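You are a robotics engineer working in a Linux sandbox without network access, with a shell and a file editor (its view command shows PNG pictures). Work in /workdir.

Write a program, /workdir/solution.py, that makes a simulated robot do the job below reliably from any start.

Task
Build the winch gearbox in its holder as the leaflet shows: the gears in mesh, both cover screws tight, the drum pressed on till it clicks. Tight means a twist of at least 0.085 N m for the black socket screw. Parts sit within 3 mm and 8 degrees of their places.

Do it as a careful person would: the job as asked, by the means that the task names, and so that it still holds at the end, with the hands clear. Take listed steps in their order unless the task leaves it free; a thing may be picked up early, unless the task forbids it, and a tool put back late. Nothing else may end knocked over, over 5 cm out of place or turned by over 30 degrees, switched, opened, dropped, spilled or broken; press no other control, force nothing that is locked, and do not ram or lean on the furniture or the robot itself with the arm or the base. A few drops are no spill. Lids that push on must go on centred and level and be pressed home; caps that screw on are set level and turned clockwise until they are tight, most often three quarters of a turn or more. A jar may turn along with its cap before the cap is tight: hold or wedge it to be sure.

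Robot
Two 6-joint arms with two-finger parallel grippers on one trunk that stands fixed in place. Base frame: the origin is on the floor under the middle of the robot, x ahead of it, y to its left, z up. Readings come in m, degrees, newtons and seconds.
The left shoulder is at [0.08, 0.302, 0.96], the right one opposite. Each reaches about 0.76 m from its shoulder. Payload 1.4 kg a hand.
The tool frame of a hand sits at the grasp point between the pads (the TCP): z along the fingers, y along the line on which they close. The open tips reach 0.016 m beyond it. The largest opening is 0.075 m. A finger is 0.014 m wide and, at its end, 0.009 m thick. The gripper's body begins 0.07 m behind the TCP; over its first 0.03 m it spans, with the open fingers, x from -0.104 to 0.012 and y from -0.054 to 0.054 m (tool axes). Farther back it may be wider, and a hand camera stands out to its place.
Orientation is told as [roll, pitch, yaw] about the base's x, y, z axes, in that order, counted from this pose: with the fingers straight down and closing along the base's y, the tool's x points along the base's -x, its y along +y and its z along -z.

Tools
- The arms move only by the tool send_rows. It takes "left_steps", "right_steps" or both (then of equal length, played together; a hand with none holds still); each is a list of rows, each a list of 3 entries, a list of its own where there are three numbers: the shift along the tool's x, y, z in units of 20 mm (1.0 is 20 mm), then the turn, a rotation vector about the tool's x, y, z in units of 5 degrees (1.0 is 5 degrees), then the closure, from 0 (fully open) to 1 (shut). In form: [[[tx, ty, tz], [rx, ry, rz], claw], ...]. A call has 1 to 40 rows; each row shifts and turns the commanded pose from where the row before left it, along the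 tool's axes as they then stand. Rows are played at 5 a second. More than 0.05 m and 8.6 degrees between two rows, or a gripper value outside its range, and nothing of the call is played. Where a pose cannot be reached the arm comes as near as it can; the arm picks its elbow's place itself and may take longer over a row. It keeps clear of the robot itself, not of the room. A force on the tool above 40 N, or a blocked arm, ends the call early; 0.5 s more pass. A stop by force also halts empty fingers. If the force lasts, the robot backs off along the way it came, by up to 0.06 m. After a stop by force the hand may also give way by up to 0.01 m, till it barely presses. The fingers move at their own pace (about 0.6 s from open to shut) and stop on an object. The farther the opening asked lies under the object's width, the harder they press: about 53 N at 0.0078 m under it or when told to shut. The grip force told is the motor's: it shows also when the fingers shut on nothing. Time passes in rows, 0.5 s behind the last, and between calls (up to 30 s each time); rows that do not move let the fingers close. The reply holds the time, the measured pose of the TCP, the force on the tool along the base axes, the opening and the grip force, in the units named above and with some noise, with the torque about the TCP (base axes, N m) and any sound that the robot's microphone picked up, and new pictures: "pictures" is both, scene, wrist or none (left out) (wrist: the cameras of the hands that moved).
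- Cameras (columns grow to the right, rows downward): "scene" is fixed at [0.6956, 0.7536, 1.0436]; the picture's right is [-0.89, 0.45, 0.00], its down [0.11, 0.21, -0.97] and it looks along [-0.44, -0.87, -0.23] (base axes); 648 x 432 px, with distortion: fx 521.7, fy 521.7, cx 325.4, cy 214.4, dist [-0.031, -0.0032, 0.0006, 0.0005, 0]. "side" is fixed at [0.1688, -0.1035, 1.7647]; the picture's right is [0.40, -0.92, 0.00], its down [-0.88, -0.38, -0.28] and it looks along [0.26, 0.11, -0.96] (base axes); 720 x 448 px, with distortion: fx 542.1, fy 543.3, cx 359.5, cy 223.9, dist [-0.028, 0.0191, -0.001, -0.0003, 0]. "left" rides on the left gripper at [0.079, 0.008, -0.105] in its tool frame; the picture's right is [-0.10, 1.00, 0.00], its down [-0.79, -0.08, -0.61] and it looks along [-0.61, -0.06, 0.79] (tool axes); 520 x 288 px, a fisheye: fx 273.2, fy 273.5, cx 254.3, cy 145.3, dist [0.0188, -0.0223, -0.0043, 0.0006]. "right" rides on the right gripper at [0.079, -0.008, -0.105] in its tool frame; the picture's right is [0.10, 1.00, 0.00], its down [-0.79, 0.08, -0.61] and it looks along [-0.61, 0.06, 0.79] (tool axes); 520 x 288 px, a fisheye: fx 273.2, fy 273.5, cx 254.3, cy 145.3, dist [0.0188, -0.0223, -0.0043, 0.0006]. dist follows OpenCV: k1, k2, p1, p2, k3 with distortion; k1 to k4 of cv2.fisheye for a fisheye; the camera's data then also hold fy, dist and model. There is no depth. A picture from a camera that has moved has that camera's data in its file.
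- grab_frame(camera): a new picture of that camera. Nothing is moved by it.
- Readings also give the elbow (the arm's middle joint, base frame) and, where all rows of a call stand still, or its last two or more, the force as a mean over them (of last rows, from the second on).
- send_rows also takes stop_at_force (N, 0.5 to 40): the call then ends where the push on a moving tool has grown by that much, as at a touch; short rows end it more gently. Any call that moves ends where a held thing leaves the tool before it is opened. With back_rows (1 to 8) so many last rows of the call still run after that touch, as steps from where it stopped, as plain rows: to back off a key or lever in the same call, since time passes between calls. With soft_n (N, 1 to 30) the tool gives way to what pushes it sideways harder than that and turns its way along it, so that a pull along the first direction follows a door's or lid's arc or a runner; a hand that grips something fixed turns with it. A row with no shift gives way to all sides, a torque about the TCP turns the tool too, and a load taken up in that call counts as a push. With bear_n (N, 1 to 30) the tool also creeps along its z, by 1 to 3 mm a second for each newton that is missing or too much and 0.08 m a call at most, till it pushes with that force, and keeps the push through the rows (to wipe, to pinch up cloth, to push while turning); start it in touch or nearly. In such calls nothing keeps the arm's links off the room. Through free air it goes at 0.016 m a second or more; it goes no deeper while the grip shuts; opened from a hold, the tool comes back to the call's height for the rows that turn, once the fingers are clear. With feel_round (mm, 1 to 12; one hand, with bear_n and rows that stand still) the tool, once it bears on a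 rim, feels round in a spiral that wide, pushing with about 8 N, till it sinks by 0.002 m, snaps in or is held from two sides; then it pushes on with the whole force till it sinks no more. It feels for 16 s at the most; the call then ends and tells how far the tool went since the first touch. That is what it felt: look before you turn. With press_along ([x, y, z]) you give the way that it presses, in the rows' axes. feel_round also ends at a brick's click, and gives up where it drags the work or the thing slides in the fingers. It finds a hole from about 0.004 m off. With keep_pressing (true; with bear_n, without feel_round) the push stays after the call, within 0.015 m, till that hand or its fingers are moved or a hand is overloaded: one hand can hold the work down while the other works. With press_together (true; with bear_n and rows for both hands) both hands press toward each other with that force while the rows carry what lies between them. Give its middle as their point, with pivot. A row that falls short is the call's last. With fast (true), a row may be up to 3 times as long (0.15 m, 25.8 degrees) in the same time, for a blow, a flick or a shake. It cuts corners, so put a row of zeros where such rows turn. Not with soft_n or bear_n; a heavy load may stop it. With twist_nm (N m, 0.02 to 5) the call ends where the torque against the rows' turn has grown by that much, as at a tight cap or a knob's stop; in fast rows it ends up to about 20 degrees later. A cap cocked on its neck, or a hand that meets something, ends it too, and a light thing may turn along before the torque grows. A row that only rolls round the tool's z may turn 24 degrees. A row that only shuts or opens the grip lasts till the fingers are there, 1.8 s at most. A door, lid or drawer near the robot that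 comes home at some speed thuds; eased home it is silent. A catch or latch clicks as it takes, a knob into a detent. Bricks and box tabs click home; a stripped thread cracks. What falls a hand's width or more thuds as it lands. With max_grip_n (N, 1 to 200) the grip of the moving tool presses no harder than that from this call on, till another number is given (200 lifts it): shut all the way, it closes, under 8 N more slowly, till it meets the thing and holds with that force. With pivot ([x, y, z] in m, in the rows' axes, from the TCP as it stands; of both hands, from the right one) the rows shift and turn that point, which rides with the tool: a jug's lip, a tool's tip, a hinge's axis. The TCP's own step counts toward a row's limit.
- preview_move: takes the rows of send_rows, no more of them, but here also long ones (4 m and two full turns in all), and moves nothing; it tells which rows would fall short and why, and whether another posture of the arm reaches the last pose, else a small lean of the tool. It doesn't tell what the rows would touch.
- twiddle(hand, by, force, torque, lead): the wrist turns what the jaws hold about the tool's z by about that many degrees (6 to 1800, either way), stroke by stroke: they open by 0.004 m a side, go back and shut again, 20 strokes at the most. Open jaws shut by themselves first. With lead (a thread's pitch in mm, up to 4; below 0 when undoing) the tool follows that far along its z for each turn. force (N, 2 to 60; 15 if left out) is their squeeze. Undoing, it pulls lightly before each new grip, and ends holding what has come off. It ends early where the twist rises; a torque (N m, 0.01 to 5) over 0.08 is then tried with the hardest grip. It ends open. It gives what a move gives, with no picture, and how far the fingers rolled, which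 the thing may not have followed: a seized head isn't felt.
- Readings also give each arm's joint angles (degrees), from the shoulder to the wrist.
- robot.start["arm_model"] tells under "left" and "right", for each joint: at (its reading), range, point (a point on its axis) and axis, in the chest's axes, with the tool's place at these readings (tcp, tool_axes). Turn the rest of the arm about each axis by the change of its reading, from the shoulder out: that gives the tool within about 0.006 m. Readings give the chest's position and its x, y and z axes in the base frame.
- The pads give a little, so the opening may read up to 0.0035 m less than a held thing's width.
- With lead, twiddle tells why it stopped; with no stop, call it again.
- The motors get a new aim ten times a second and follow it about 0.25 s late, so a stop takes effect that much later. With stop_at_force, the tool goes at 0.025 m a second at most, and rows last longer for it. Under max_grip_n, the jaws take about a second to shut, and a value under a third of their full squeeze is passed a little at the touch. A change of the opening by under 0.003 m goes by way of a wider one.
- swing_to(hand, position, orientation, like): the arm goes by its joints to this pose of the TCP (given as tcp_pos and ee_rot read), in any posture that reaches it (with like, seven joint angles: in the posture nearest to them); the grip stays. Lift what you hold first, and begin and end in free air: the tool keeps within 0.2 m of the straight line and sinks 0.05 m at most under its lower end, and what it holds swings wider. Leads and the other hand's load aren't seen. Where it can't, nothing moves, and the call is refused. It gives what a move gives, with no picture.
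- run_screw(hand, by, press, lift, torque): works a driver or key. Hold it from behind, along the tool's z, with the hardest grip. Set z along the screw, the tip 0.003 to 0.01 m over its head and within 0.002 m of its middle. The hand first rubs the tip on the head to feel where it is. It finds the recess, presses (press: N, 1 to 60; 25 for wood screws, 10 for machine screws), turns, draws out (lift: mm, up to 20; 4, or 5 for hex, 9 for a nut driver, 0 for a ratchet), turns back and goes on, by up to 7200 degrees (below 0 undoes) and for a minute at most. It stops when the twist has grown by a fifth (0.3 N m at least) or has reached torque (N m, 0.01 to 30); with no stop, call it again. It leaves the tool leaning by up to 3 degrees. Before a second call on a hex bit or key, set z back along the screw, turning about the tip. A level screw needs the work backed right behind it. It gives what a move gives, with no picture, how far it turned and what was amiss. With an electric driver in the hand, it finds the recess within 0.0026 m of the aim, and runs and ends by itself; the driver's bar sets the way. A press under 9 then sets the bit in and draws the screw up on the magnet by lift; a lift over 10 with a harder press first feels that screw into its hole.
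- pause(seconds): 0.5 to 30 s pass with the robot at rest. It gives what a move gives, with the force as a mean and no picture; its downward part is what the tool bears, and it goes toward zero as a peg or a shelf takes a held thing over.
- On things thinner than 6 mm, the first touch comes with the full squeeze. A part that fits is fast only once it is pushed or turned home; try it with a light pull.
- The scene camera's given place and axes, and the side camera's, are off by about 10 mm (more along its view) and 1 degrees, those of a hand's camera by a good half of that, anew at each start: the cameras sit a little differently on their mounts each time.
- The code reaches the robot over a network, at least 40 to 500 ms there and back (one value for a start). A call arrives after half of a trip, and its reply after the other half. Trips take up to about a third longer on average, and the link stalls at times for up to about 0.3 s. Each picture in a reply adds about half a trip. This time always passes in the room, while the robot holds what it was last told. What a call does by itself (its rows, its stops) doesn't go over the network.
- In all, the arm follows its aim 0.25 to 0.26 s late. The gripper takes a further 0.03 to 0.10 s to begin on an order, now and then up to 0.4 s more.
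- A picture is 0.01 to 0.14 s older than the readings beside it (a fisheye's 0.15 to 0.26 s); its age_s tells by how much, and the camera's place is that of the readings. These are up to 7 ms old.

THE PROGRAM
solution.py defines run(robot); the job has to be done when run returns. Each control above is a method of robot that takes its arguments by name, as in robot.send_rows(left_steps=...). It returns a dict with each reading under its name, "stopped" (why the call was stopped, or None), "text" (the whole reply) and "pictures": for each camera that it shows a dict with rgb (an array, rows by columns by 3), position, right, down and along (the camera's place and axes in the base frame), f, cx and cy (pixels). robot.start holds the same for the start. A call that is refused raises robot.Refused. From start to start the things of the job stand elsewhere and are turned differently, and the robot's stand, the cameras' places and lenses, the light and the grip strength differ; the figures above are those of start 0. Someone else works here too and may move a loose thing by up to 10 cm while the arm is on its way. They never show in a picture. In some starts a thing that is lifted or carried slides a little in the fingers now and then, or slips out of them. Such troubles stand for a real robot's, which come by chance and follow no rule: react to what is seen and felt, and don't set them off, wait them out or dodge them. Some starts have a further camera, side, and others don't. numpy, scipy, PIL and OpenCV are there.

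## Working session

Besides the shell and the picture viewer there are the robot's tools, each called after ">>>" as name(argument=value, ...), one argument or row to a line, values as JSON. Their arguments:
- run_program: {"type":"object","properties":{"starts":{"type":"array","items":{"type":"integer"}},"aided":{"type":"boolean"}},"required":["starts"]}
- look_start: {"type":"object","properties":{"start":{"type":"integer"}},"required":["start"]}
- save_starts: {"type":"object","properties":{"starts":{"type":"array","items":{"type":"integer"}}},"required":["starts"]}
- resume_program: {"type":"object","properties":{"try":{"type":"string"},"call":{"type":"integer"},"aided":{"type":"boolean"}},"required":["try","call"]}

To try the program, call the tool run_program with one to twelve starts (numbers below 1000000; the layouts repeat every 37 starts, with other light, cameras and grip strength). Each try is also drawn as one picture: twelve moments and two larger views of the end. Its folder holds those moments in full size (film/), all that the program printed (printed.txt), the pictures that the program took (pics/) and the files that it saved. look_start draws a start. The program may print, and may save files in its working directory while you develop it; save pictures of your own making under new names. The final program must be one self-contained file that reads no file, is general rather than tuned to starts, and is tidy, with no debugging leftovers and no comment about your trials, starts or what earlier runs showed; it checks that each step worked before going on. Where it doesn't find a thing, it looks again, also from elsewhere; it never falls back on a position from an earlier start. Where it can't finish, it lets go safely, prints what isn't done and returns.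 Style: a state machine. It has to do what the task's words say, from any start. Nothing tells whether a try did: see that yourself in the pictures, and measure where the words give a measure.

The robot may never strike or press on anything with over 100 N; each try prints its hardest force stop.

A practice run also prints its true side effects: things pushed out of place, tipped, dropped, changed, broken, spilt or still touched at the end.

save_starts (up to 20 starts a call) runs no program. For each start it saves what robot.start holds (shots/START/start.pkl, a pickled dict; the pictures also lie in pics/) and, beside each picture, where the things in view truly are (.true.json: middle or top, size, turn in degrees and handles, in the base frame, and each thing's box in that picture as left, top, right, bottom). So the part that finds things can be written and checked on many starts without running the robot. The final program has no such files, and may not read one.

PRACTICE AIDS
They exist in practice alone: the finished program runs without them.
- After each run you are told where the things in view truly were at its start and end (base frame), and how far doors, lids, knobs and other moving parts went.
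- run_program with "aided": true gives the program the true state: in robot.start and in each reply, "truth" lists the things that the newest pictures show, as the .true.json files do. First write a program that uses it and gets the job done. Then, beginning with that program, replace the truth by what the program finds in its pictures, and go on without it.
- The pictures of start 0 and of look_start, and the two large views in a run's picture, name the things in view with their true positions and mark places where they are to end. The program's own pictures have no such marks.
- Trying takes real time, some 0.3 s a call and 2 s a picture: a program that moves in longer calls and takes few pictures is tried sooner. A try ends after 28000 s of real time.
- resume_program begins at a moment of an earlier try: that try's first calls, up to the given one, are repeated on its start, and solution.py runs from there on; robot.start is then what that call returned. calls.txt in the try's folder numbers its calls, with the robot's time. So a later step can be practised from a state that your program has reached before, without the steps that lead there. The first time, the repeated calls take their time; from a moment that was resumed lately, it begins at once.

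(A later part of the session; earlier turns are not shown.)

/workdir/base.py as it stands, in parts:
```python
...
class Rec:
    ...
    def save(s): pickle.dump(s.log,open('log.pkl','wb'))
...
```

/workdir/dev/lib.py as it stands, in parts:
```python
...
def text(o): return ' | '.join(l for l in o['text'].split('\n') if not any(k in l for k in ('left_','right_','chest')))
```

```bash
cd /workdir; grep -n "def rested" -A16 src/*.py; grep -n "def on_level" -A6 src/*.py | head -30; for d in runs/045_*; do echo "=== $d"; grep -E "==|##|plan|found|TROUBLE|see_thing|Error|STOP " $d/log.txt | cut -c1-210 | head -60; done
```

```text
src/f_bench.py:61:    def rested(self, z=TABLE):
src/f_bench.py-62-        """Itself as it will lie when it is let go on a level face."""
src/f_bench.py-63-        leans = LEANS[self.kind][int(self.lean > TIPPING.get(self.kind, 180)):]
src/f_bench.py-64-        lean = min(leans, key=lambda lean: abs(lean - self.lean))
src/f_bench.py-65-        x, y, _ = self.pose.R[:, 2]
src/f_bench.py-66-        return laid(self.kind, self.middle, np.degrees(np.arctan2(-y, -x)) if lean else self.pose.yaw, lean).on_level(z)
src/f_bench.py-67-
src/f_bench.py-68-    def reverse(self):
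src/f_bench.py-69-        """Takes its other end for its foot."""
src/f_bench.py-70-        self.pose = self.pose @ Pose([0, 0, self.shape.height], turn([np.pi, 0, 0]))
src/f_bench.py-71-
src/f_bench.py-72-    def likeness(self, shot):
src/f_bench.py-73-        return likeness(shot, self.solids(), COLOURS_OF[self.kind])
src/f_bench.py-74-
src/f_bench.py-75-
src/f_bench.py-76-def laid(kind, middle, yaw, lean):
src/f_bench.py-77-    """A thing whose foot is swung from under its middle toward the heading yaw."""
src/b_shot.py:66:    def on_level(self, uv, z):
src/b_shot.py-67-        d = self.rays(uv) @ self.pose.R.T
src/b_shot.py-68-        return self.pose.p + d * ((z - self.pose.p[2]) / np.minimum(d[..., 2], -0.02))[..., None]
src/b_shot.py-69-
src/b_shot.py-70-    def shows(self, uv, margin=3):
src/b_shot.py-71-        """Which pixels lie in the picture and not behind the gripper."""
src/b_shot.py-72-        h, w = self.hidden.shape
--
src/f_bench.py:58:    def on_level(self, z):
src/f_bench.py-59-        return Thing(self.kind, self.pose.shifted(UP * (z - self.underside)))
src/f_bench.py-60-
src/f_bench.py-61-    def rested(self, z=TABLE):
src/f_bench.py-62-        """Itself as it will lie when it is let go on a level face."""
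src/f_bench.py-63-        leans = LEANS[self.kind][int(self.lean > TIPPING.get(self.kind, 180)):]
src/f_bench.py-64-        lean = min(leans, key=lambda lean: abs(lean - self.lean))
=== runs/045_start103
   0    0.0 == orient bush
   6   14.1 == survey bush
  35   88.7 == choose cover
  35   88.7 ## cover seen [ 435.  -155.2  750. ] 0 ([0.425, -0.155, 0.753], 0, -90.0)
  35   88.7 ## FLIPPED 176
  35   88.7    plan cover [ 439.  -155.3  750. ] right (90, 0, 0, False) 68.00 goal [340.1   0.2 782.7] 90 step 8.83  tilt 0
  35   88.7 == approach cover
  38  110.2       see_thing [ 435.2 -155.2  750. ] d [-0.   0.   0.2  0.1 -0.  -0. ] share 0.54  ([0.425, -0.155, 0.753], 0, -90.0)
  38  110.2 == examine cover
  42  126.0       see_thing [ 435.5 -155.2  750. ] d [ 0.  0. -0. -0. -0. -0.] share 0.68  ([0.425, -0.155, 0.753], 0, -90.0)
  42  126.0       see_thing [ 435.4 -155.2  750. ] d [-0.   0.  -0.  -0.1  0.  -0. ] share 0.67  ([0.425, -0.155, 0.753], 0, -90.0)
  42  126.0    found cover 0.00 [ 435.4 -155.2  753. ] 0 0 ([0.425, -0.155, 0.753], 0, -90.0) choose
  42  126.0 == choose cover
  42  126.0    plan cover [ 435.4 -155.2  750. ] right (90, 4, 0, False) 68.00 goal [340.1   0.2 782.7] 90 step 9.60  tilt 4
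  42  126.0 == approach cover
  45  139.7       see_thing [ 435.2 -156.3  750. ] d [ 0.  -0.   0.1 -0.  -0.1  0. ] share 0.47  ([0.425, -0.155, 0.753], 0, -90.0)
  45  139.7 == grip cover
  47  143.6       see_thing [ 435.3 -156.5  750. ] d [ 0.  -0.  -0.   0.1 -0.2 -0. ] share 0.47  ([0.425, -0.155, 0.753], 0, -90.0)
  50  147.5 == carry cover
  52  152.6 == thread cover
  53  153.5 ## at thread [339.   -0.2 819.5] 0 ([0.329, 0.001, 0.823], 1, -90.0) case 0 ([0.33, 0.0, 0.763], 0, -90.0)
  53  153.5 !! TROUBLE on purpose
  53  153.5 == recover cover
  53  153.5 == put_aside cover
  53  153.5 == carry cover
  54  156.8 == set_down cover
  55  160.2          set_down sink touch 14 [ 435.7 -157.1  750.2] F [3. 1. 3.] w 52.90 STOP  
  56  161.5 == examine cover
  61  178.8       see_thing [ 435.9 -156.9  750. ] d [-0.   0.  -0.1 -0.1  0.1 -0. ] share 0.63  ([0.426, -0.157, 0.753], 0, -90.0)
  61  178.8       see_thing [ 436.  -156.7  750. ] d [-0.   0.   0.2  0.1  0.2 -0. ] share 0.73  ([0.426, -0.157, 0.753], 0, -90.0)
  61  178.8    found cover 0.00 [ 436.  -156.7  753. ] 0 0 ([0.426, -0.157, 0.753], 0, -90.0) choose
  61  178.8 == choose cover
  61  178.8    plan cover [ 436.  -156.7  750. ] right (90, 4, 0, False) 68.00 goal [340.    0.  782.7] 90 step 9.60  tilt 4
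  61  178.8 == approach cover
  64  195.6       see_thing [ 435.8 -157.2  750. ] d [ 0. -0. -0. -0.  0.  0.] share 0.58  ([0.426, -0.157, 0.753], 0, -90.0)
  64  195.6 == grip cover
  66  200.1       see_thing [ 435.9 -157.   750. ] d [ 0.  -0.  -0.   0.1  0.2 -0. ] share 0.59  ([0.426, -0.157, 0.753], 0, -90.0)
  69  204.1 == carry cover
  71  209.1 == thread cover
  72  210.1 ## at thread [339.1  -1.3 819. ] 0 ([0.329, -0.001, 0.822], 1, -90.0) case 0 ([0.33, 0.0, 0.763], 0, -90.0)
  72  210.1 !! TROUBLE on purpose
  72  210.1 == finish cover
  74  217.1           finish touch 18 [ 437.  -158.6  750. ] F [1. 0. 4.] w 53.10 STOP  
=== runs/045_start106
   0    0.0 == orient bush
   6   13.7 == survey bush
  35   88.4 == choose cover
  35   88.4 ## cover seen [494.4   4.2 750. ] -3 ([0.504, -0.005, 0.753], 0, -93.0)
  35   88.4 ## FLIPPED 173
  35   88.4    plan cover [498.4   4.  750. ] right (-90, 25, 0, False) 68.00 goal [ 369. -101.  740.] -15 ASIDE 4.54  tilt 25
  35   88.4 == approach cover
  38  114.7       see_thing [494.2   4.5 750. ] d [ 0.  -0.   0.1  0.   0.   0. ] share 0.51  ([0.504, -0.002, 0.745], 0, -93.0)
  38  114.7 == examine cover
  42  131.5       see_thing [494.6   4.6 750. ] d [-0.  0.  0. -0.  0. -0.] share 0.57  ([0.504, -0.002, 0.745], 0, -93.0)
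  42  131.5       see_thing [494.5   4.5 750. ] d [ 0.  -0.   0.1 -0.1 -0.1  0. ] share 0.59  ([0.504, -0.002, 0.745], 0, -93.0)
  42  131.5    found cover 0.00 [494.5   4.5 753. ] -3 0 ([0.504, -0.005, 0.753], 0, -93.0) choose
  42  131.5 == choose cover
  42  131.5    plan cover [494.5   4.5 750. ] right (90, 15, 0, False) 68.00 goal [320.2  60.1 782.7] 90 step 8.50  tilt 15
  42  131.5 == approach cover
  45  145.2       see_thing [494.4   4.5 750. ] d [ 0.  -0.  -0.1 -0.  -0.   0. ] share 0.47  ([0.504, -0.002, 0.745], 0, -93.0)
  45  145.2 == grip cover
  47  149.2       see_thing [494.4   4.5 750. ] d [ 0.  -0.   0.1  0.   0.   0. ] share 0.53  ([0.504, -0.002, 0.745], 0, -93.0)
  50  153.2 == carry cover
  52  158.1 == thread cover
  53  159.1 ## at thread [318.2  59.4 820.1] 0 ([0.328, 0.049, 0.823], 0, -89.0) case 0 ([0.33, 0.05, 0.763], 0, -90.0)
  53  159.1 !! TROUBLE on purpose
  53  159.1 == recover cover
  53  159.1 == put_aside cover
  53  159.1 == carry cover
  54  162.4 == set_down cover
  55  163.8          set_down sink touch 14 [494.1   2.  760.2] F [ 2.  1. -0.] w 53.00 STOP  
  57  168.0 == examine cover
  62  189.7       see_thing [494.8   2.9 750. ] d [ 0.  -0.  -0.2 -0.3 -0.1 -0. ] share 0.69  ([0.505, -0.002, 0.745], 0, -93.0)
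  62  189.7       see_thing [495.    2.9 750. ] d [-0.   0.   0.2  0.3  0.   0. ] share 0.74  ([0.505, -0.002, 0.745], 0, -93.0)
  62  189.7    found cover 0.00 [495.    2.9 753. ] -3 0 ([0.505, -0.002, 0.745], 0, -93.0) choose
  62  189.7 == choose cover
  62  189.7    plan cover [495.    2.9 750. ] right (90, 15, 0, False) 68.00 goal [320.1  60.1 782.7] 90 step 8.50  tilt 15
  62  189.7 == approach cover
  66  214.2       see_thing [494.8   2.9 750. ] d [ 0. -0. -0. -0. -0.  0.] share 0.49  ([0.505, -0.002, 0.745], 0, -93.0)
  66  214.2 == grip cover
  68  219.2       see_thing [494.8   2.9 750. ] d [ 0. -0.  0. -0.  0.  0.] share 0.53  ([0.505, -0.002, 0.745], 0, -93.0)
  71  222.6 == carry cover
  73  227.5 == thread cover
  74  228.5 ## at thread [319.7  61.3 820.8] 0 ([0.329, 0.052, 0.824], 0, -90.0) case 0 ([0.33, 0.05, 0.763], 0, -90.0)
  74  228.5 !! TROUBLE on purpose
  74  228.5 == finish cover
  76  233.6           finish touch 16 [494.    0.9 759.1] F [-6. -4. -0.] w 52.90 STOP  
=== runs/045_start110
   0    0.0 == orient bush
   6   14.2 == survey bush
  35   94.2 == choose cover
  35   94.2 ## cover seen [ 442.9 -164.8  750. ] 1 ([0.463, -0.175, 0.753], 0, -88.0)
  35   94.2 ## FLIPPED 177
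  35   94.2    plan cover [ 446.9 -164.7  750. ] right (90, -4, 0, False) 68.00 goal [360.3 -39.9 782.7] 90 step 9.08  tilt -4
  35   94.2 == approach cover
  38  115.9       see_thing [ 443.3 -164.3  750. ] d [-0.  -0.   0.4 -0.1 -0.2  0. ] share 0.56  ([0.463, -0.172, 0.745], 0, -88.0)
  38  115.9 == examine cover
  42  131.7       see_thing [ 443.5 -164.7  750. ] d [ 0.  -0.  -0.2 -0.1 -0.1  0. ] share 0.58  ([0.463, -0.172, 0.745], 0, -88.0)
  42  131.7       see_thing [ 443.5 -164.6  750. ] d [-0.   0.   0.2  0.   0.1 -0. ] share 0.71  ([0.463, -0.172, 0.745], 0, -88.0)
  42  131.7    found cover 0.00 [ 443.5 -164.6  753. ] 1 0 ([0.463, -0.175, 0.753], 0, -88.0) choose
  42  131.7 == choose cover
  42  131.7    plan cover [ 443.5 -164.6  750. ] right (90, 0, 0, False) 68.00 goal [360.3 -39.9 782.7] 90 step 9.50  tilt 0
  42  131.7 == approach cover
  45  146.3       see_thing [ 443.3 -164.5  750. ] d [ 0. -0. -0. -0. -0. -0.] share 0.50  ([0.463, -0.172, 0.745], 0, -88.0)
  45  146.3 == grip cover
  47  151.9       see_thing [ 443.4 -164.5  750. ] d [-0.  -0.  -0.   0.1  0.  -0. ] share 0.60  ([0.463, -0.172, 0.745], 0, -88.0)
  50  155.8 == carry cover
  52  161.0 == thread cover
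  53  162.1 ## at thread [359.4 -41.8 819.5] 0 ([0.379, -0.052, 0.823], 0, -90.0) case 0 ([0.38, -0.05, 0.763], 0, -90.0)
  53  162.1 !! TROUBLE on purpose
  53  162.1 == recover cover
  53  162.1 == put_aside cover
  53  162.1 == carry cover
  54  165.8 == set_down cover
  55  169.4          set_down sink touch 14 [ 444.7 -166.1  749.6] F [-1. -0.  1.] w 52.70 STOP  
  56  170.6 == examine cover
  61  190.5       see_thing [ 444.2 -165.1  750. ] d [-0.   0.  -0.1 -0.1  0.1 -0. ] share 0.59  ([0.463, -0.172, 0.745], 0, -88.0)
  61  190.5       see_thing [ 444.2 -165.2  750. ] d [ 0.   0.   0.1  0.  -0.1  0. ] share 0.62  ([0.463, -0.172, 0.745], 0, -88.0)
  61  190.5    found cover 0.00 [ 444.2 -165.2  753. ] 1 0 ([0.463, -0.172, 0.745], 0, -88.0) choose
  61  190.5 == choose cover
  61  190.5    plan cover [ 444.2 -165.2  750. ] right (90, 0, 0, False) 68.00 goal [360.2 -39.9 782.7] 90 step 9.50  tilt 0
  61  190.5 == approach cover
  64  209.3       see_thing [ 444.2 -165.1  750. ] d [ 0.  -0.   0.  -0.1  0.  -0. ] share 0.52  ([0.463, -0.172, 0.745], 0, -88.0)
  64  209.3 == grip cover
  66  214.8       see_thing [ 444.2 -165.   750. ] d [ 0.  -0.  -0.   0.1  0.1 -0. ] share 0.63  ([0.463, -0.172, 0.745], 0, -88.0)
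  69  219.2 == carry cover
  71  224.5 == thread cover
  72  225.6 ## at thread [359.8 -40.2 820.1] 0 ([0.379, -0.05, 0.821], 5, -90.0) case 0 ([0.38, -0.05, 0.763], 0, -90.0)
  72  225.6 !! TROUBLE on purpose
  72  225.6 == finish cover
  74  232.7           finish touch 18 [ 443.8 -165.6  750.5] F [-4. -1.  1.] w 52.90 STOP  
=== runs/045_start22
   0    0.0 == orient bush
   8   22.7 == survey bush
  45  110.6 == choose cover
  45  110.6 ## cover seen [585.8 -39.3 750. ] 7 ([0.576, -0.029, 0.753], 0, -83.0)
  45  110.6 ## FLIPPED -177
  45  110.6    plan cover [589.8 -38.8 750. ] right (-90, 40, 0, False) 68.00 goal [449. 203. 740.] 30 ASIDE 3.57  tilt 40
  45  110.6 == approach cover
  48  139.0       see_thing [588.1 -35.6 750. ] d [ 0.   0.   0.1 -0.   0.   0. ] share 0.77  ([0.578, -0.026, 0.753], 0, -83.0)
  48  139.0 == examine cover
  52  158.3       see_thing [588.2 -35.9 750. ] d [-0.  0. -0. -0. -0. -0.] share 0.80  ([0.578, -0.026, 0.753], 0, -83.0)
  52  158.3       see_thing [588.3 -35.8 750. ] d [-0.   0.   0.1  0.1  0.2 -0. ] share 0.73  ([0.578, -0.026, 0.753], 0, -83.0)
  52  158.3    found cover 0.00 [588.3 -35.8 753. ] 7 0 ([0.578, -0.026, 0.753], 0, -83.0) choose
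  52  158.3 == choose cover
  52  158.3    plan cover [588.3 -35.8 750. ] right (90, 47, 0, False) 68.00 goal [ 497. -141.  740.] 60 ASIDE 3.29  tilt 47
  52  158.3 == approach cover
  55  174.6       see_thing [588.4 -34.6 750. ] d [ 0.  0. -0.  0.  0.  0.] share 0.71  ([0.578, -0.025, 0.753], 0, -83.0)
  55  174.6 == grip cover
  56  179.3    STOP stopped in row 5 (right hand): the force on the tool passed its limit at 40 N (the readings are from after the stop); th
  56  179.3           descend move 5 [585.5 -50.1 769.8] F [-2. -0. -2.] w 67.90 STOP  stops so far: 1, the hardest at 40 N
  56  179.3 !! TROUBLE the hand met something on the way down to the cover
  56  179.3 == recover cover
  57  180.4 == search cover
  63  204.1    found cover 0.00 [588.6 -34.9 753. ] 7 0 ([0.578, -0.025, 0.753], 0, -83.0) examine
  63  204.1 == examine cover
  67  232.4       see_thing [588.4 -35.  750. ] d [-0.  0.  0. -0.  0. -0.] share 0.83  ([0.578, -0.025, 0.753], 0, -83.0)
  67  232.4       see_thing [588.5 -34.9 750. ] d [ 0.   0.   0.   0.1  0.1 -0. ] share 0.70  ([0.578, -0.025, 0.753], 0, -83.0)
  67  232.4    found cover 0.00 [588.5 -34.9 753. ] 7 0 ([0.578, -0.025, 0.753], 0, -83.0) choose
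  67  232.4 == choose cover
  67  232.4    plan cover [588.5 -34.9 750. ] right (-90, -21, 0, False) 68.00 goal [ 521. -165.  740.] -60 ASIDE 1.78  tilt -21
  67  232.4 == approach cover
  70  251.9       see_thing [589. -43. 750.] d [-0.   0.  -0.1  0.1 -0.  -0. ] share 0.58  ([0.578, -0.025, 0.753], 0, -83.0)
  70  251.9 == choose cover
  70  251.9    plan cover [588.9 -42.9 750. ] right (-90, -14, 0, False) 68.00 goal [ 473. -165.  740.] 90 ASIDE 3.70  tilt -14
  70  251.9 == approach cover
  73  259.4       see_thing [587.7 -34.9 750. ] d [ 0.  -0.  -0.4  0.2  0.1 -0. ] share 0.53  ([0.578, -0.025, 0.753], 0, -83.0)
  73  259.4 == choose cover
  73  259.4    plan cover [587.7 -34.9 750. ] right (-90, -21, 0, False) 68.00 goal [ 521. -165.  740.] -60 ASIDE 1.41  tilt -21
  73  259.4 == approach cover
  75  264.8    STOP stopped in row 8 (right hand): the force on the tool passed its limit at 51 N (the readings are from after the stop); th
  75  264.8           go_toward move 8 [583.7 -45.3 798.6] F [1. 0. 0.] w 68.30 STOP  stops so far: 2, the hardest at 51 N
  75  264.8 !! TROUBLE stopped in row 8 (right hand): the force on the tool passed its limit at 51 N (the readings are from after the stop); the commanded pose is now the measured one
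  75  264.8 == recover cover
  76  265.9 == search cover
  82  290.7    found cover 0.00 [582.1 -10.  753. ] 8 0 ([0.575, -0.007, 0.745], 0, -81.0) examine
  82  290.7 == examine cover
  86  314.1       see_thing [582.1 -10.  750. ] d [-0.   0.  -0.1 -0.1 -0.1 -0. ] share 0.75  ([0.575, -0.007, 0.745], 0, -81.0)
  86  314.1       see_thing [582.1  -9.9 750. ] d [-0.   0.   0.1  0.   0.1 -0. ] share 0.70  ([0.575, -0.007, 0.745], 0, -81.0)
  86  314.1    found cover 0.00 [582.1  -9.9 753. ] 8 0 ([0.575, -0.007, 0.745], 0, -81.0) choose
  86  314.1 == choose cover
  86  314.1    plan cover [582.1  -9.9 750. ] right (90, 47, 0, False) 68.00 goal [417. 203. 740.] 45 ASIDE 2.10  tilt 47
  86  314.1 == approach cover
  89  331.0       see_thing [592.   -9.1 750. ] d [ 0.  -0.  -0.1 -0.1 -0.  -0. ] share 0.58 UNLOCATED ([0.575, -0.006, 0.745], 0, -81.0)
  89  331.0 == choose cover
  89  331.0    plan cover [592.   -9.1 750. ] right (75, 40, 0, False) 73.70 goal [473. 227. 740.] 60 ASIDE 3.38  tilt 40
  89  331.0 == approach cover
  92  339.0       see_thing [582.1  -9.4 750. ] d [-0. -0.  0. -0.  0. -0.] share 0.67  ([0.575, -0.006, 0.745], 0, -81.0)
  92  339.0 == choose cover
  92  339.0    plan cover [582.1  -9.4 750. ] right (90, 47, 0, False) 68.00 goal [417. 203. 740.] 45 ASIDE 2.10  tilt 47
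  92  339.0 == approach cover
  95  345.0       see_thing [592.4  -5.5 750. ] d [ 0.  -0.  -0.1  0.1  0.   0. ] share 0.44 UNLOCATED ([0.575, -0.006, 0.745], 0, -81.0)
```

View /workdir/runs/045_start22/film.png

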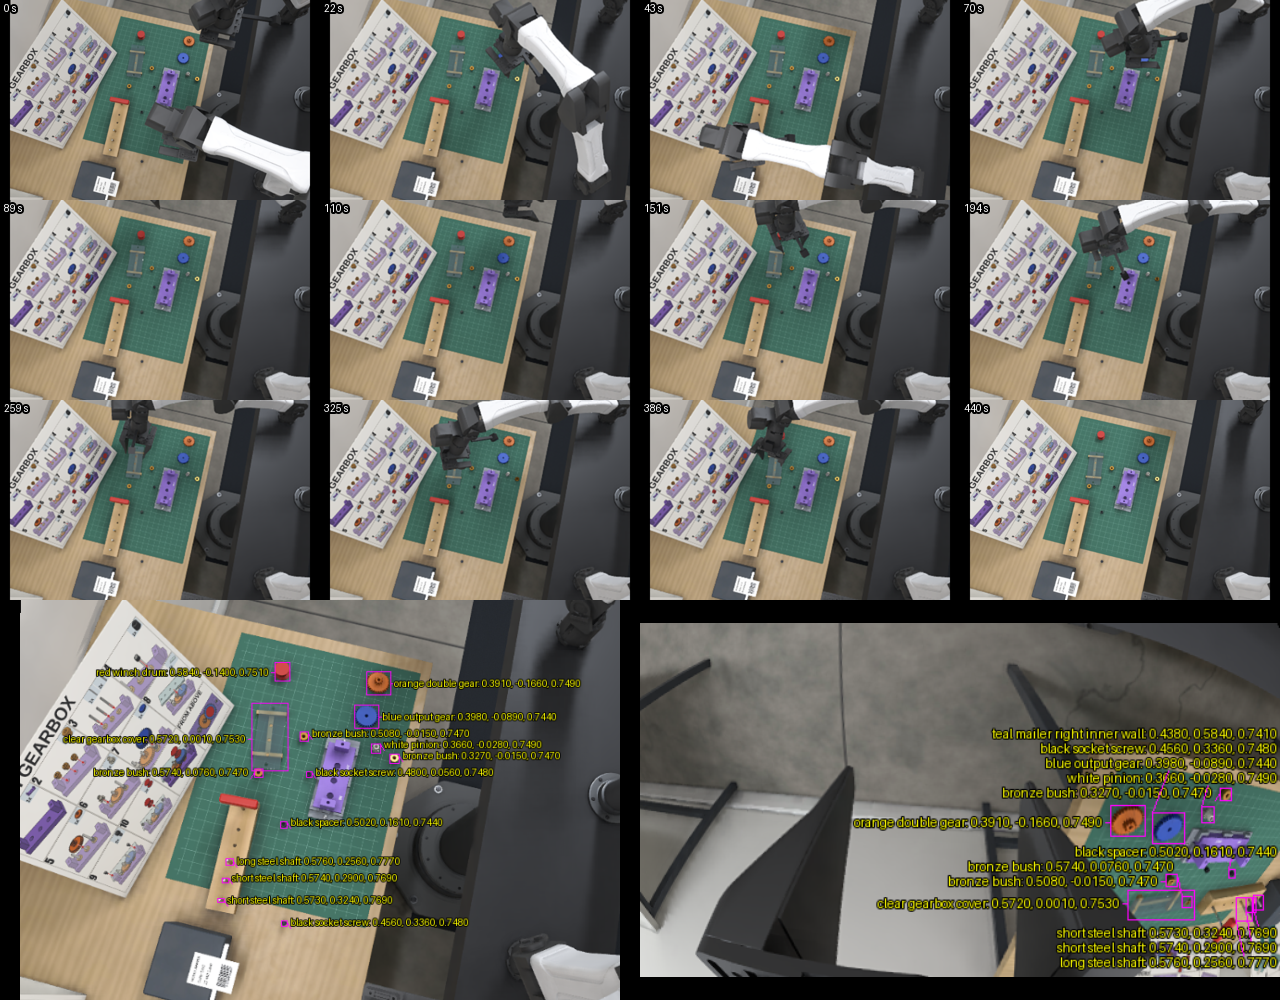

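```bash
cd /workdir; grep -E "==|##|plan|found|TROUBLE|see_thing|Error|STOP |look" runs/045_start22/log.txt | cut -c1-200 | sed -n '8,40p;78,140p'; ls runs | grep -E "start(22|59|96|133|170)$"; ls runs/045_start22 runs/045_start22/pics | head -120 | tr '\n' ' '; cat /tmp/m.py
```

```text
  48  139.0       look approach [-9.8 -2.9  2.7]  
  48  139.0       see_thing [588.1 -35.6 750. ] d [ 0.   0.   0.1 -0.   0.   0. ] share 0.77  ([0.578, -0.026, 0.753], 0, -83.0)
  48  139.0 == examine cover
  50  151.6       look views_from [-5.8 -3.2 -0.4]  
  52  158.3       look views_from [-2.1 -1.   1.1]  
  52  158.3       see_thing [588.2 -35.9 750. ] d [-0.  0. -0. -0. -0. -0.] share 0.80  ([0.578, -0.026, 0.753], 0, -83.0)
  52  158.3       see_thing [588.3 -35.8 750. ] d [-0.   0.   0.1  0.1  0.2 -0. ] share 0.73  ([0.578, -0.026, 0.753], 0, -83.0)
  52  158.3    found cover 0.00 [588.3 -35.8 753. ] 7 0 ([0.578, -0.026, 0.753], 0, -83.0) choose
  52  158.3 == choose cover
  52  158.3    plan cover [588.3 -35.8 750. ] right (90, 47, 0, False) 68.00 goal [ 497. -141.  740.] 60 ASIDE 3.29  tilt 47
  52  158.3 == approach cover
  55  174.6       look approach [-8.3 -1.2  1.5]  
  55  174.6       see_thing [588.4 -34.6 750. ] d [ 0.  0. -0.  0.  0.  0.] share 0.71  ([0.578, -0.025, 0.753], 0, -83.0)
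  55  174.6 == grip cover
  56  179.3    STOP stopped in row 5 (right hand): the force on the tool passed its limit at 40 N (the readings are from after the stop); th
  56  179.3           descend move 5 [585.5 -50.1 769.8] F [-2. -0. -2.] w 67.90 STOP  stops so far: 1, the hardest at 40 N
  56  179.3 !! TROUBLE the hand met something on the way down to the cover
  56  179.3 == recover cover
  57  180.4 == search cover
  59  188.1       look views_from [2.2 0.9 2. ]  
  61  195.1       look views_from [-1.1 -2.2  0.3]  
  63  204.1       look views_from [-3.5 -2.9 -0.4]  
  63  204.1    found cover 0.00 [588.6 -34.9 753. ] 7 0 ([0.578, -0.025, 0.753], 0, -83.0) examine
  63  204.1 == examine cover
  65  225.8       look views_from [-4.2 -0.9 -1. ]  
  67  232.4       look views_from [-0.9  0.   0.7]  
  67  232.4       see_thing [588.4 -35.  750. ] d [-0.  0.  0. -0.  0. -0.] share 0.83  ([0.578, -0.025, 0.753], 0, -83.0)
  67  232.4       see_thing [588.5 -34.9 750. ] d [ 0.   0.   0.   0.1  0.1 -0. ] share 0.70  ([0.578, -0.025, 0.753], 0, -83.0)
  67  232.4    found cover 0.00 [588.5 -34.9 753. ] 7 0 ([0.578, -0.025, 0.753], 0, -83.0) choose
  67  232.4 == choose cover
  67  232.4    plan cover [588.5 -34.9 750. ] right (-90, -21, 0, False) 68.00 goal [ 521. -165.  740.] -60 ASIDE 1.78  tilt -21
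  67  232.4 == approach cover
  70  251.9       look approach [ 2.6 -3.3 -0.8]  
  95  345.0       look approach [0. 0. 0.] UNLOCATED 
  95  345.0       see_thing [592.4  -5.5 750. ] d [ 0.  -0.  -0.1  0.1  0.   0. ] share 0.44 UNLOCATED ([0.575, -0.006, 0.745], 0, -81.0)
  95  345.0 == choose cover
  95  345.0    plan cover [592.4  -5.5 750. ] right (75, 40, 0, False) 73.70 goal [473. 227. 740.] 60 ASIDE 3.36  tilt 40
  95  345.0 == approach cover
  98  355.2       look approach [-0.2 -0.2 -1.1]  
  98  355.2       see_thing [582.2  -9.7 750. ] d [ 0. -0. -0. -0. -0.  0.] share 0.71  ([0.575, -0.006, 0.745], 0, -81.0)
  98  355.2 == choose cover
  98  355.2    plan cover [582.2  -9.7 750. ] right (90, 47, 0, False) 68.00 goal [417. 203. 740.] 45 ASIDE 2.22  tilt 47
  98  355.2 == approach cover
 101  361.2       look approach [ 7.9 -3.7 -0.6]  
 101  361.2       see_thing [578.2 -12.4 750. ] d [ 0.   0.   0.3 -0.3 -0.2  0. ] share 0.45  ([0.575, -0.006, 0.745], 0, -81.0)
 101  361.2 == choose cover
 101  361.2    plan cover [578.5 -12.2 750. ] right (90, 40, 0, False) 68.00 goal [473. 227. 740.] 60 ASIDE 3.87  tilt 40
 101  361.2 == approach cover
 104  367.9       look approach [-4.2  3.  -0.2]  
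 104  367.9       see_thing [582.2  -9.7 750. ] d [ 0. -0. -0.  0. -0.  0.] share 0.71  ([0.575, -0.006, 0.745], 0, -81.0)
 104  367.9 == choose cover
 104  367.9    plan cover [582.2  -9.7 750. ] right (90, 47, 0, False) 68.00 goal [417. 203. 740.] 45 ASIDE 2.49  tilt 47
 104  367.9 == approach cover
 107  373.7       look approach [0. 0. 0.] UNLOCATED 
 107  373.7       see_thing [592.8  -9.4 750. ] d [-0. -0.  0.  0.  0. -0.] share 0.57 UNLOCATED ([0.575, -0.006, 0.745], 0, -81.0)
 107  373.7 == choose cover
 107  373.7    plan cover [592.8  -9.4 750. ] right (75, 40, 0, False) 73.70 goal [473. 227. 740.] 60 ASIDE 3.42  tilt 40
 107  373.7 == approach cover
 110  383.8       look approach [-1.6  0.5  1.9]  
 110  383.8       see_thing [582.1  -9.4 750. ] d [ 0.  0. -0. -0. -0.  0.] share 0.68  ([0.575, -0.006, 0.745], 0, -81.0)
 110  383.8 == choose cover
 110  383.8    plan cover [582.1  -9.4 750. ] right (90, 47, 0, False) 68.00 goal [417. 203. 740.] 45 ASIDE 2.45  tilt 47
 110  383.8 == approach cover
 113  389.7       look approach [ 8.5 -2.7  0.2]  
 113  389.7       see_thing [577.1 -12.1 750. ] d [ 0.   0.   0.2 -0.2 -0.1  0. ] share 0.47  ([0.575, -0.006, 0.745], 0, -81.0)
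 113  389.7 == choose cover
 113  389.7    plan cover [577.2 -12.  750. ] right (90, 40, 0, False) 68.00 goal [473. 227. 740.] 60 ASIDE 3.87  tilt 40
 113  389.7 == approach cover
 116  395.4       look approach [-5.2  2.9 -0.7]  
 116  395.4       see_thing [582.2  -9.5 750. ] d [ 0.  -0.  -0.2 -0.1  0.   0. ] share 0.70  ([0.575, -0.006, 0.745], 0, -81.0)
 116  395.4 == choose cover
 116  395.4    plan cover [582.2  -9.5 750. ] right (90, 47, 0, False) 68.00 goal [417. 203. 740.] 45 ASIDE 2.55  tilt 47
 116  395.4 == approach cover
 119  402.2       look approach [0. 0. 0.] UNLOCATED 
 119  402.2       see_thing [592.5  -9.4 750. ] d [-0.  -0.  -0.1 -0.  -0.  -0. ] share 0.68 UNLOCATED ([0.575, -0.006, 0.745], 0, -81.0)
 119  402.2 == choose cover
 119  402.2    plan cover [592.5  -9.4 750. ] right (75, 40, 0, False) 73.70 goal [473. 227. 740.] 60 ASIDE 3.47  tilt 40
 119  402.2 == approach cover
 122  411.2       look approach [-2.1  0.5  0.6]  
 122  411.2       see_thing [582.2  -9.5 750. ] d [0.  0.  0.1 0.  0.  0. ] share 0.68  ([0.575, -0.006, 0.745], 0, -81.0)
 122  411.2 == choose cover
 122  411.2    plan cover [582.2  -9.5 750. ] right (90, 47, 0, False) 68.00 goal [417. 203. 740.] 45 ASIDE 2.50  tilt 47
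 122  411.2 == approach cover
 125  418.1       look approach [0. 0. 0.] UNLOCATED 
 125  418.1       see_thing [593.   -5.3 750. ] d [ 0.  -0.   0.   0.1 -0.   0. ] share 0.44 UNLOCATED ([0.575, -0.006, 0.745], 0, -81.0)
 125  418.1 == choose cover
 125  418.1    plan cover [593.   -5.3 750. ] right (75, 40, 0, False) 73.70 goal [473. 227. 740.] 60 ASIDE 3.39  tilt 40
 125  418.1 == approach cover
 128  425.8       look approach [-1.9 -0.6 -0.5]  
 128  425.8       see_thing [582.4  -9.3 750. ] d [ 0.   0.   0.1 -0.  -0.  -0. ] share 0.60  ([0.575, -0.006, 0.745], 0, -81.0)
 128  425.8 == choose cover
 128  425.8    plan cover [582.4  -9.3 750. ] right (90, 47, 0, False) 68.00 goal [417. 203. 740.] 45 ASIDE 1.91  tilt 47
 128  425.8 == approach cover
 131  431.6       look approach [ 5.4 -4.4 -0.2]  
 131  431.6       see_thing [576.5 -11.3 750. ] d [ 0.  -0.   0.1 -0.1 -0.  -0. ] share 0.50  ([0.575, -0.006, 0.745], 0, -81.0)
 131  431.6 == choose cover
039_start22
045_start22
runs/045_start22: calls.txt film film.png log.pkl log.txt my_0048_0.png my_0052_1.png my_0052_2.png my_0055_3.png my_0067_4.png my_0067_5.png my_0070_6.png my_0073_7.png my_0086_8.png my_0086_9.png my_0089_10.png my_0092_11.png my_0095_12.png my_0098_13.png my_0101_14.png my_0104_15.png my_0107_16.png my_0110_17.png my_0113_18.png my_0116_19.png my_0119_20.png my_0122_21.png my_0125_22.png my_0128_23.png my_0131_24.png pics printed.txt solution.py  runs/045_start22/pics: 000_left.json 000_left.png 000_right.json 000_right.png 000_scene.json 000_scene.png 000_side.json 000_side.png 003_left.json 003_left.png 005_left.json 005_left.png 008_left.json 008_left.png 011_left.json 011_left.png 014_left.json 014_left.png 016_left.json 016_left.png 019_left.json 019_left.png 021_left.json 021_left.png 024_left.json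 024_left.png 027_left.json 027_left.png 030_left.json 030_left.png 035_right.json 035_right.png 037_right.json 037_right.png 041_right.json 041_right.png 046_right.json 046_right.png 052_right.json 052_right.png 056_right.json 056_right.png 061_right.json 061_right.png 065_right.json 065_right.png 069_right.json 069_right.png 071_right.json 071_right.png 075_right.json 075_right.png 080_right.json 080_right.png 083_right.json 083_right.png 085_right.json 085_right.png 088_right.json 088_right.png 090_right.json 090_right.png 094_right.json 094_right.png 098_right.json 098_right.png 104_right.json 104_right.png 106_right.json 106_right.png 109_right.json 109_right.png 112_right.json 112_right.png 114_right.json 114_right.png 118_right.json 118_right.png 121_right.json 121_right.png 125_right.json 125_right.png 128_right.json 128_right.png import sys
from PIL import Image, ImageDraw
run=sys.argv[1]; out=sys.argv[2]; names=sys.argv[3:]
import glob
ims=[]
for n in names:
    f=glob.glob(f'runs/{run}/pics/{int(n):03d}_*.png')[0]
    im=Image.open(f).convert('RGB').crop((130,70,400,288)).resize((432,349),Image.LANCZOS)
    ImageDraw.Draw(im).text((4,4),n,fill=(255,255,0)); ims.append(im)
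W=4; H=(len(ims)+W-1)//W
s=Image.new('RGB',(432*W,349*H))
for i,im in enumerate(ims): s.paste(im,(432*(i%W),349*(i//W)))
s.save(out)
```

```bash
cd /workdir; grep -E "==|##|plan|found|TROUBLE|see_thing|Error|STOP |look" runs/039_start22/log.txt | grep -B1 -A14 "choose cover" | cut -c1-200 | head -60; grep -nE "^ *(5[0-9]|6[0-9]|7[0-9]|8[0-5]) " runs/045_start22/calls.txt | cut -c1-140 | head -50; ls runs/045_start22/film
```

```text
 264  610.1       look inspect [-1.7  1.8 -0.3]  
 264  610.1 == choose cover
 264  610.1    plan cover [580.9 -35.8 750. ] right (-90, 40, 0) 68.00 goal [449. 203. 740.] 30 ASIDE 3.40  tilt 40
 264  610.1 == approach cover
 266  616.3       look approach [-8.2 -1.6  0.8]  
 266  616.3       see_thing [586.1 -36.3 750. ] d [-0.  -0.   0.1  5.2 -0.6  0. ] share 0.45  ([0.581, -0.027, 0.753], 0, -83.0)
 266  616.3 == grip cover
 267  618.9    STOP stopped in row 6 (right hand): the force on the tool passed its limit at 40 N (the readings are from after the stop); th
 267  618.9           descend move 6 [592.3 -10.7 786.9] F [ 2. -0. -3.] w 68.30 STOP  stops so far: 1, the hardest at 40 N
 267  618.9 !! TROUBLE the hand met something on the way down to the cover
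 267  618.9 == recover cover
 268  620.0 == search cover
 272  630.7       look views_from [ 0.5  0.4 -1.1]  
 275  636.8       look views_from [-3.6 -1.6 -2.7]  
 279  647.8       look views_from [ 1.1 -1.5 -0.4]  
 279  647.8    found cover [593.3 -32.3 753. ] 7 0 ([0.583, -0.022, 0.753], 0, -83.0) examine
--
 286  673.0    found cover [602.8 -26.7 753. ] 7 0 ([0.583, -0.022, 0.753], 0, -83.0) choose
 286  673.0 == choose cover
 286  673.0    plan cover [602.8 -26.7 750. ] right (85, 30, -10) 69.40 goal [ 497. -141.  740.] 30 ASIDE 3.34  tilt 30
 286  673.0 == approach cover
 288  685.2       look approach [-0.6  1.   2.3]  
 288  685.2       see_thing [604.4 -22.9 750. ] d [ 0.   0.  -0.4  1.5  3.7 -0. ] share 0.26  ([0.583, -0.022, 0.753], 0, -83.0)
 288  685.2 == grip cover
 290  688.2       look grip [-0.2  1.   0.9]  
 290  688.2       see_thing [601.8 -25.4 750. ] d [-0.  -0.  -0.2 -1.1  1.3  0. ] share 0.24  ([0.583, -0.022, 0.753], 0, -83.0)
 292  691.4 !! TROUBLE the fingers stand 0 mm apart on the cover
 292  691.4 == recover cover
 293  692.9 == search cover
 297  703.7       look views_from [ 0.4 -1.3 -1.2]  
 301  710.7       look views_from [-0.7 -1.1 -1.7]  
 305  721.8       look views_from [ 1.6 -0.6 -0.1]  
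 305  721.8    found cover [621.2 -25.1 743. ] -173 0 ([0.612, -0.017, 0.752], 18, -82.0) examine
--
 310  741.5    found cover [623.  -20.2 743. ] 8 0 ([0.612, -0.017, 0.752], 18, -82.0) choose
 310  741.5 == choose cover
 310  741.5    plan cover [623.  -20.2 740. ] right (70, 40, -5) 75.00 goal [ 497. -141.  740.] 30 ASIDE 2.12 BLIND tilt 40
 310  741.5 == approach cover
 312  751.6       look approach [-0.3  0.8  2.4]  
 312  751.6 == grip cover
 314  754.1       look grip [-0.1 -0.4  0.2]  
 316  757.4 !! TROUBLE the fingers stand 6 mm apart on the cover
 316  757.4 == recover cover
 317  758.9 == search cover
 321  770.1       look views_from [ 1.2 -0.2 -1. ]  
 324  776.8       look views_from [-2.3  0.5 -1.9]  
 328  787.8       look views_from [ 1.5 -0.6 -0.5]  
 328  787.8    found cover [619.  -13.7 753. ] 0 0 ([0.614, -0.005, 0.751], 12, -94.0) examine
 328  787.8 == examine cover
 331  802.0       look views_from [0. 0. 0.] UNLOCATED 
--
 333  808.6    found cover [634.1 -15.8 753. ] -9 0 ([0.614, -0.005, 0.751], 12, -94.0) choose
 333  808.6 == choose cover
 333  808.6    plan cover [634.1 -15.8 750. ] right (65, 40, 0) 75.00 goal [ 497. -141.  740.] 29 ASIDE 3.18  tilt 40
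 333  808.6 == approach cover
 335  816.2       look approach [1.7 1.1 2.6]  
 335  816.2       see_thing [635.4 -16.5 750. ] d [ 0.  -0.  -0.1  1.3 -0.6  0. ] share 0.23  ([0.614, -0.005, 0.751], 12, -94.0)
 335  816.2 == grip cover
 337  818.8       look grip [-0.2  0.6  0. ]  
 337  818.8       see_thing [632.5 -15.5 750. ] d [-0.   0.  -0.1 -1.6  0.3 -0. ] share 0.28  ([0.614, -0.005, 0.751], 12, -94.0)
50:50 151.6 s send_rows
51:51 157.4 s send_rows
52:52 158.3 s send_rows
53:53 168.2 s preview_move
54:54 173.7 s send_rows
55:55 174.6 s send_rows
56:56 179.3 s send_rows
57:57 180.4 s send_rows
58:58 187.2 s send_rows
59:59 188.1 s send_rows
60:60 194.2 s send_rows
61:61 195.1 s send_rows
62:62 203.2 s send_rows
63:63 204.1 s send_rows
64:64 224.9 s send_rows
65:65 225.8 s send_rows
66:66 231.5 s send_rows
67:67 232.4 s send_rows
68:68 243.8 s preview_move
69:69 251.0 s send_rows
70:70 251.9 s send_rows
71:71 255.8 s preview_move
72:72 258.5 s send_rows
73:73 259.4 s send_rows
74:74 261.4 s preview_move
75:75 264.8 s send_rows
76:76 265.9 s send_rows
77:77 273.8 s send_rows
78:78 274.7 s send_rows
79:79 280.8 s send_rows
80:80 281.7 s send_rows
81:81 289.9 s send_rows
82:82 290.7 s send_rows
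83:83 306.6 s send_rows
84:84 307.5 s send_rows
85:85 313.2 s send_rows
00_0s.png
01_22s.png
02_43s.png
03_70s.png
04_89s.png
05_110s.png
06_151s.png
07_194s.png
08_259s.png
09_325s.png
10_386s.png
11_440s.png
```

```bash
cd /workdir; python3 - <<'E'
from PIL import Image, ImageDraw
import glob
fs=[f'runs/045_start22/pics/{n:03d}_right.png' for n in (56,61,69,71,83,85,88,90)]
s=Image.new('RGB',(520*3,288*3))
for i,f in enumerate(fs):
    im=Image.open(f).convert('RGB'); ImageDraw.Draw(im).text((4,4),f[-13:-10],fill=(255,255,0)); s.paste(im,(520*(i%3),288*(i//3)))
s.save('/tmp/a.png')
E
cat src/e_relief.py
```

```text
# --------------------------------------------------------------------------
# Room for the gripper
# --------------------------------------------------------------------------

# What each finger touches with: boxes of (lower end, upper end, front, thickness), tool frame.
FINGER_BOXES = np.array([[15.8, 4.3, -6.5, 9.3], [4.3, -11.2, -33, 10.3], [-11.2, -13.4, -33, 16],
                         [-13.4, -33, -54, 18.3], [-33, -47, -83, 24], [-47, -70, -104, 27]]) * MM
HEEL = np.array([7.5, 0, 15.8]) * MM        # the fingertips' corner toward the camera
TOE = np.array([-6.5, 0, 15.8]) * MM        # and the one away from it
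BODY_BOXES = np.array([[[-104, -54, -100], [12, 54, -70]], [[-80, -36, -200], [-8, 36, -100]],
                       [[0, -14, -135], [80, 14, -112]], [[68, -24, -142], [95, 24, -100]],
                       [[95, -24, -142], [110, 24, -112]]]) * MM


def box_skin(low, high, step):
    """Points on the faces of a box."""
    counts = np.ceil((np.array(high) - low) / step).astype(int) + 1
    index = np.indices(counts).reshape(3, -1).T
    index = index[((index == 0) | (index == counts - 1)).any(1)]
    return low + index * (np.array(high) - low) / (counts - 1)


@functools.lru_cache(maxsize=None)
def gripper_skin(width):
    """Points on the gripper at this opening."""
    half = width / 2
    finger = [box_skin([front, half, top], [HEEL[0], half + thick, end], 4 * MM if end > -0.02 else 7 * MM)
              for end, top, front, thick in FINGER_BOXES]
    finger = np.concatenate(finger)
    return np.concatenate([finger, finger * [1, -1, 1]] + [box_skin(*b, 9 * MM) for b in BODY_BOXES])


@functools.lru_cache(maxsize=None)
def headroom(width):
    """The room that each point of gripper_skin is to keep under it."""
    return np.interp(-gripper_skin(width)[:, 2], np.array([-5, -4, 30, 70]) * MM, np.array([0, 1.5, 3, 8]) * MM)


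def tips_at(point, R):
    """The tool's pose with the fingertips' lowest corner level with point, and their pads over it."""
    tilt = Pose(point, R).tilt
    corner, ahead = (HEEL, 1) if tilt > -1 else (TOE, -1)
    offset = ahead * np.interp(abs(tilt), (0, 20, 45), (6.5, 4, 0.5)) * MM
    return Pose(point + cross(UP, R[:, 1]) * offset - R @ corner, R)


class Relief:
    """The height of everything on the table, in cells of a millimetre."""
    CORNER, SIZE = np.array([0.0, -0.55]), (900, 1150)
    MARGINS = (1, 2, 3, 5, 8, 12)

    def __init__(self, ground, solids):
        """ground is a coarser map of heights in millimetres; solids are sets of points."""
        heights = cv2.resize(ground, self.SIZE[::-1], interpolation=cv2.INTER_NEAREST)
        layer = np.zeros_like(heights)
        for points in sorted(solids, key=lambda points: points[:, 2].max()):
            cells = np.rint((points[:, :2] - self.CORNER)[:, ::-1] / MM * 8).astype(np.int32)
            cv2.fillConvexPoly(layer, cv2.convexHull(cells), round((points[:, 2].max() - TABLE) / MM), shift=3)
        self.layers = {m: cv2.dilate(np.maximum(heights, layer), disc(m)) for m in self.MARGINS}
        self.caution = 1.0          # the share of the gripper's headroom that is kept

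    def daring(self):
        relief = copy.copy(self)
        relief.caution = 0.15
        return relief

    def under(self, points, margin):
        cells = np.rint((points[..., :2] - self.CORNER) / MM).astype(int)
        rows, columns = (np.clip(cells[..., k], 0, self.SIZE[k] - 1) for k in (0, 1))
        return TABLE + self.layers[margin][rows, columns] * MM

    def room(self, pose, *widths):
        """Millimetres that the gripper has to its sides at this pose, at each opening; 0 if none."""
        points = pose @ np.concatenate([gripper_skin(w) for w in widths])
        points[:, 2] -= self.caution * np.concatenate([headroom(w) for w in widths])
        room = 0
        for margin in self.MARGINS:
            if (points[:, 2] < self.under(points, margin)).any():
                break
            room = margin
        return room

    def lift(self, points):
        """How far the points have to rise to pass over everything."""
        return (self.under(points, self.MARGINS[-1]) - points[..., 2]).max()

    def seen(self, eye, points):
        """To which of the points the eye has a clear line."""
        way = np.arange(6, 135, 3)[:, None, None] * MM
        lines = points + unit(eye - points) * way
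        return (lines[..., 2] > self.under(lines, 1) - MM).all(0)
```

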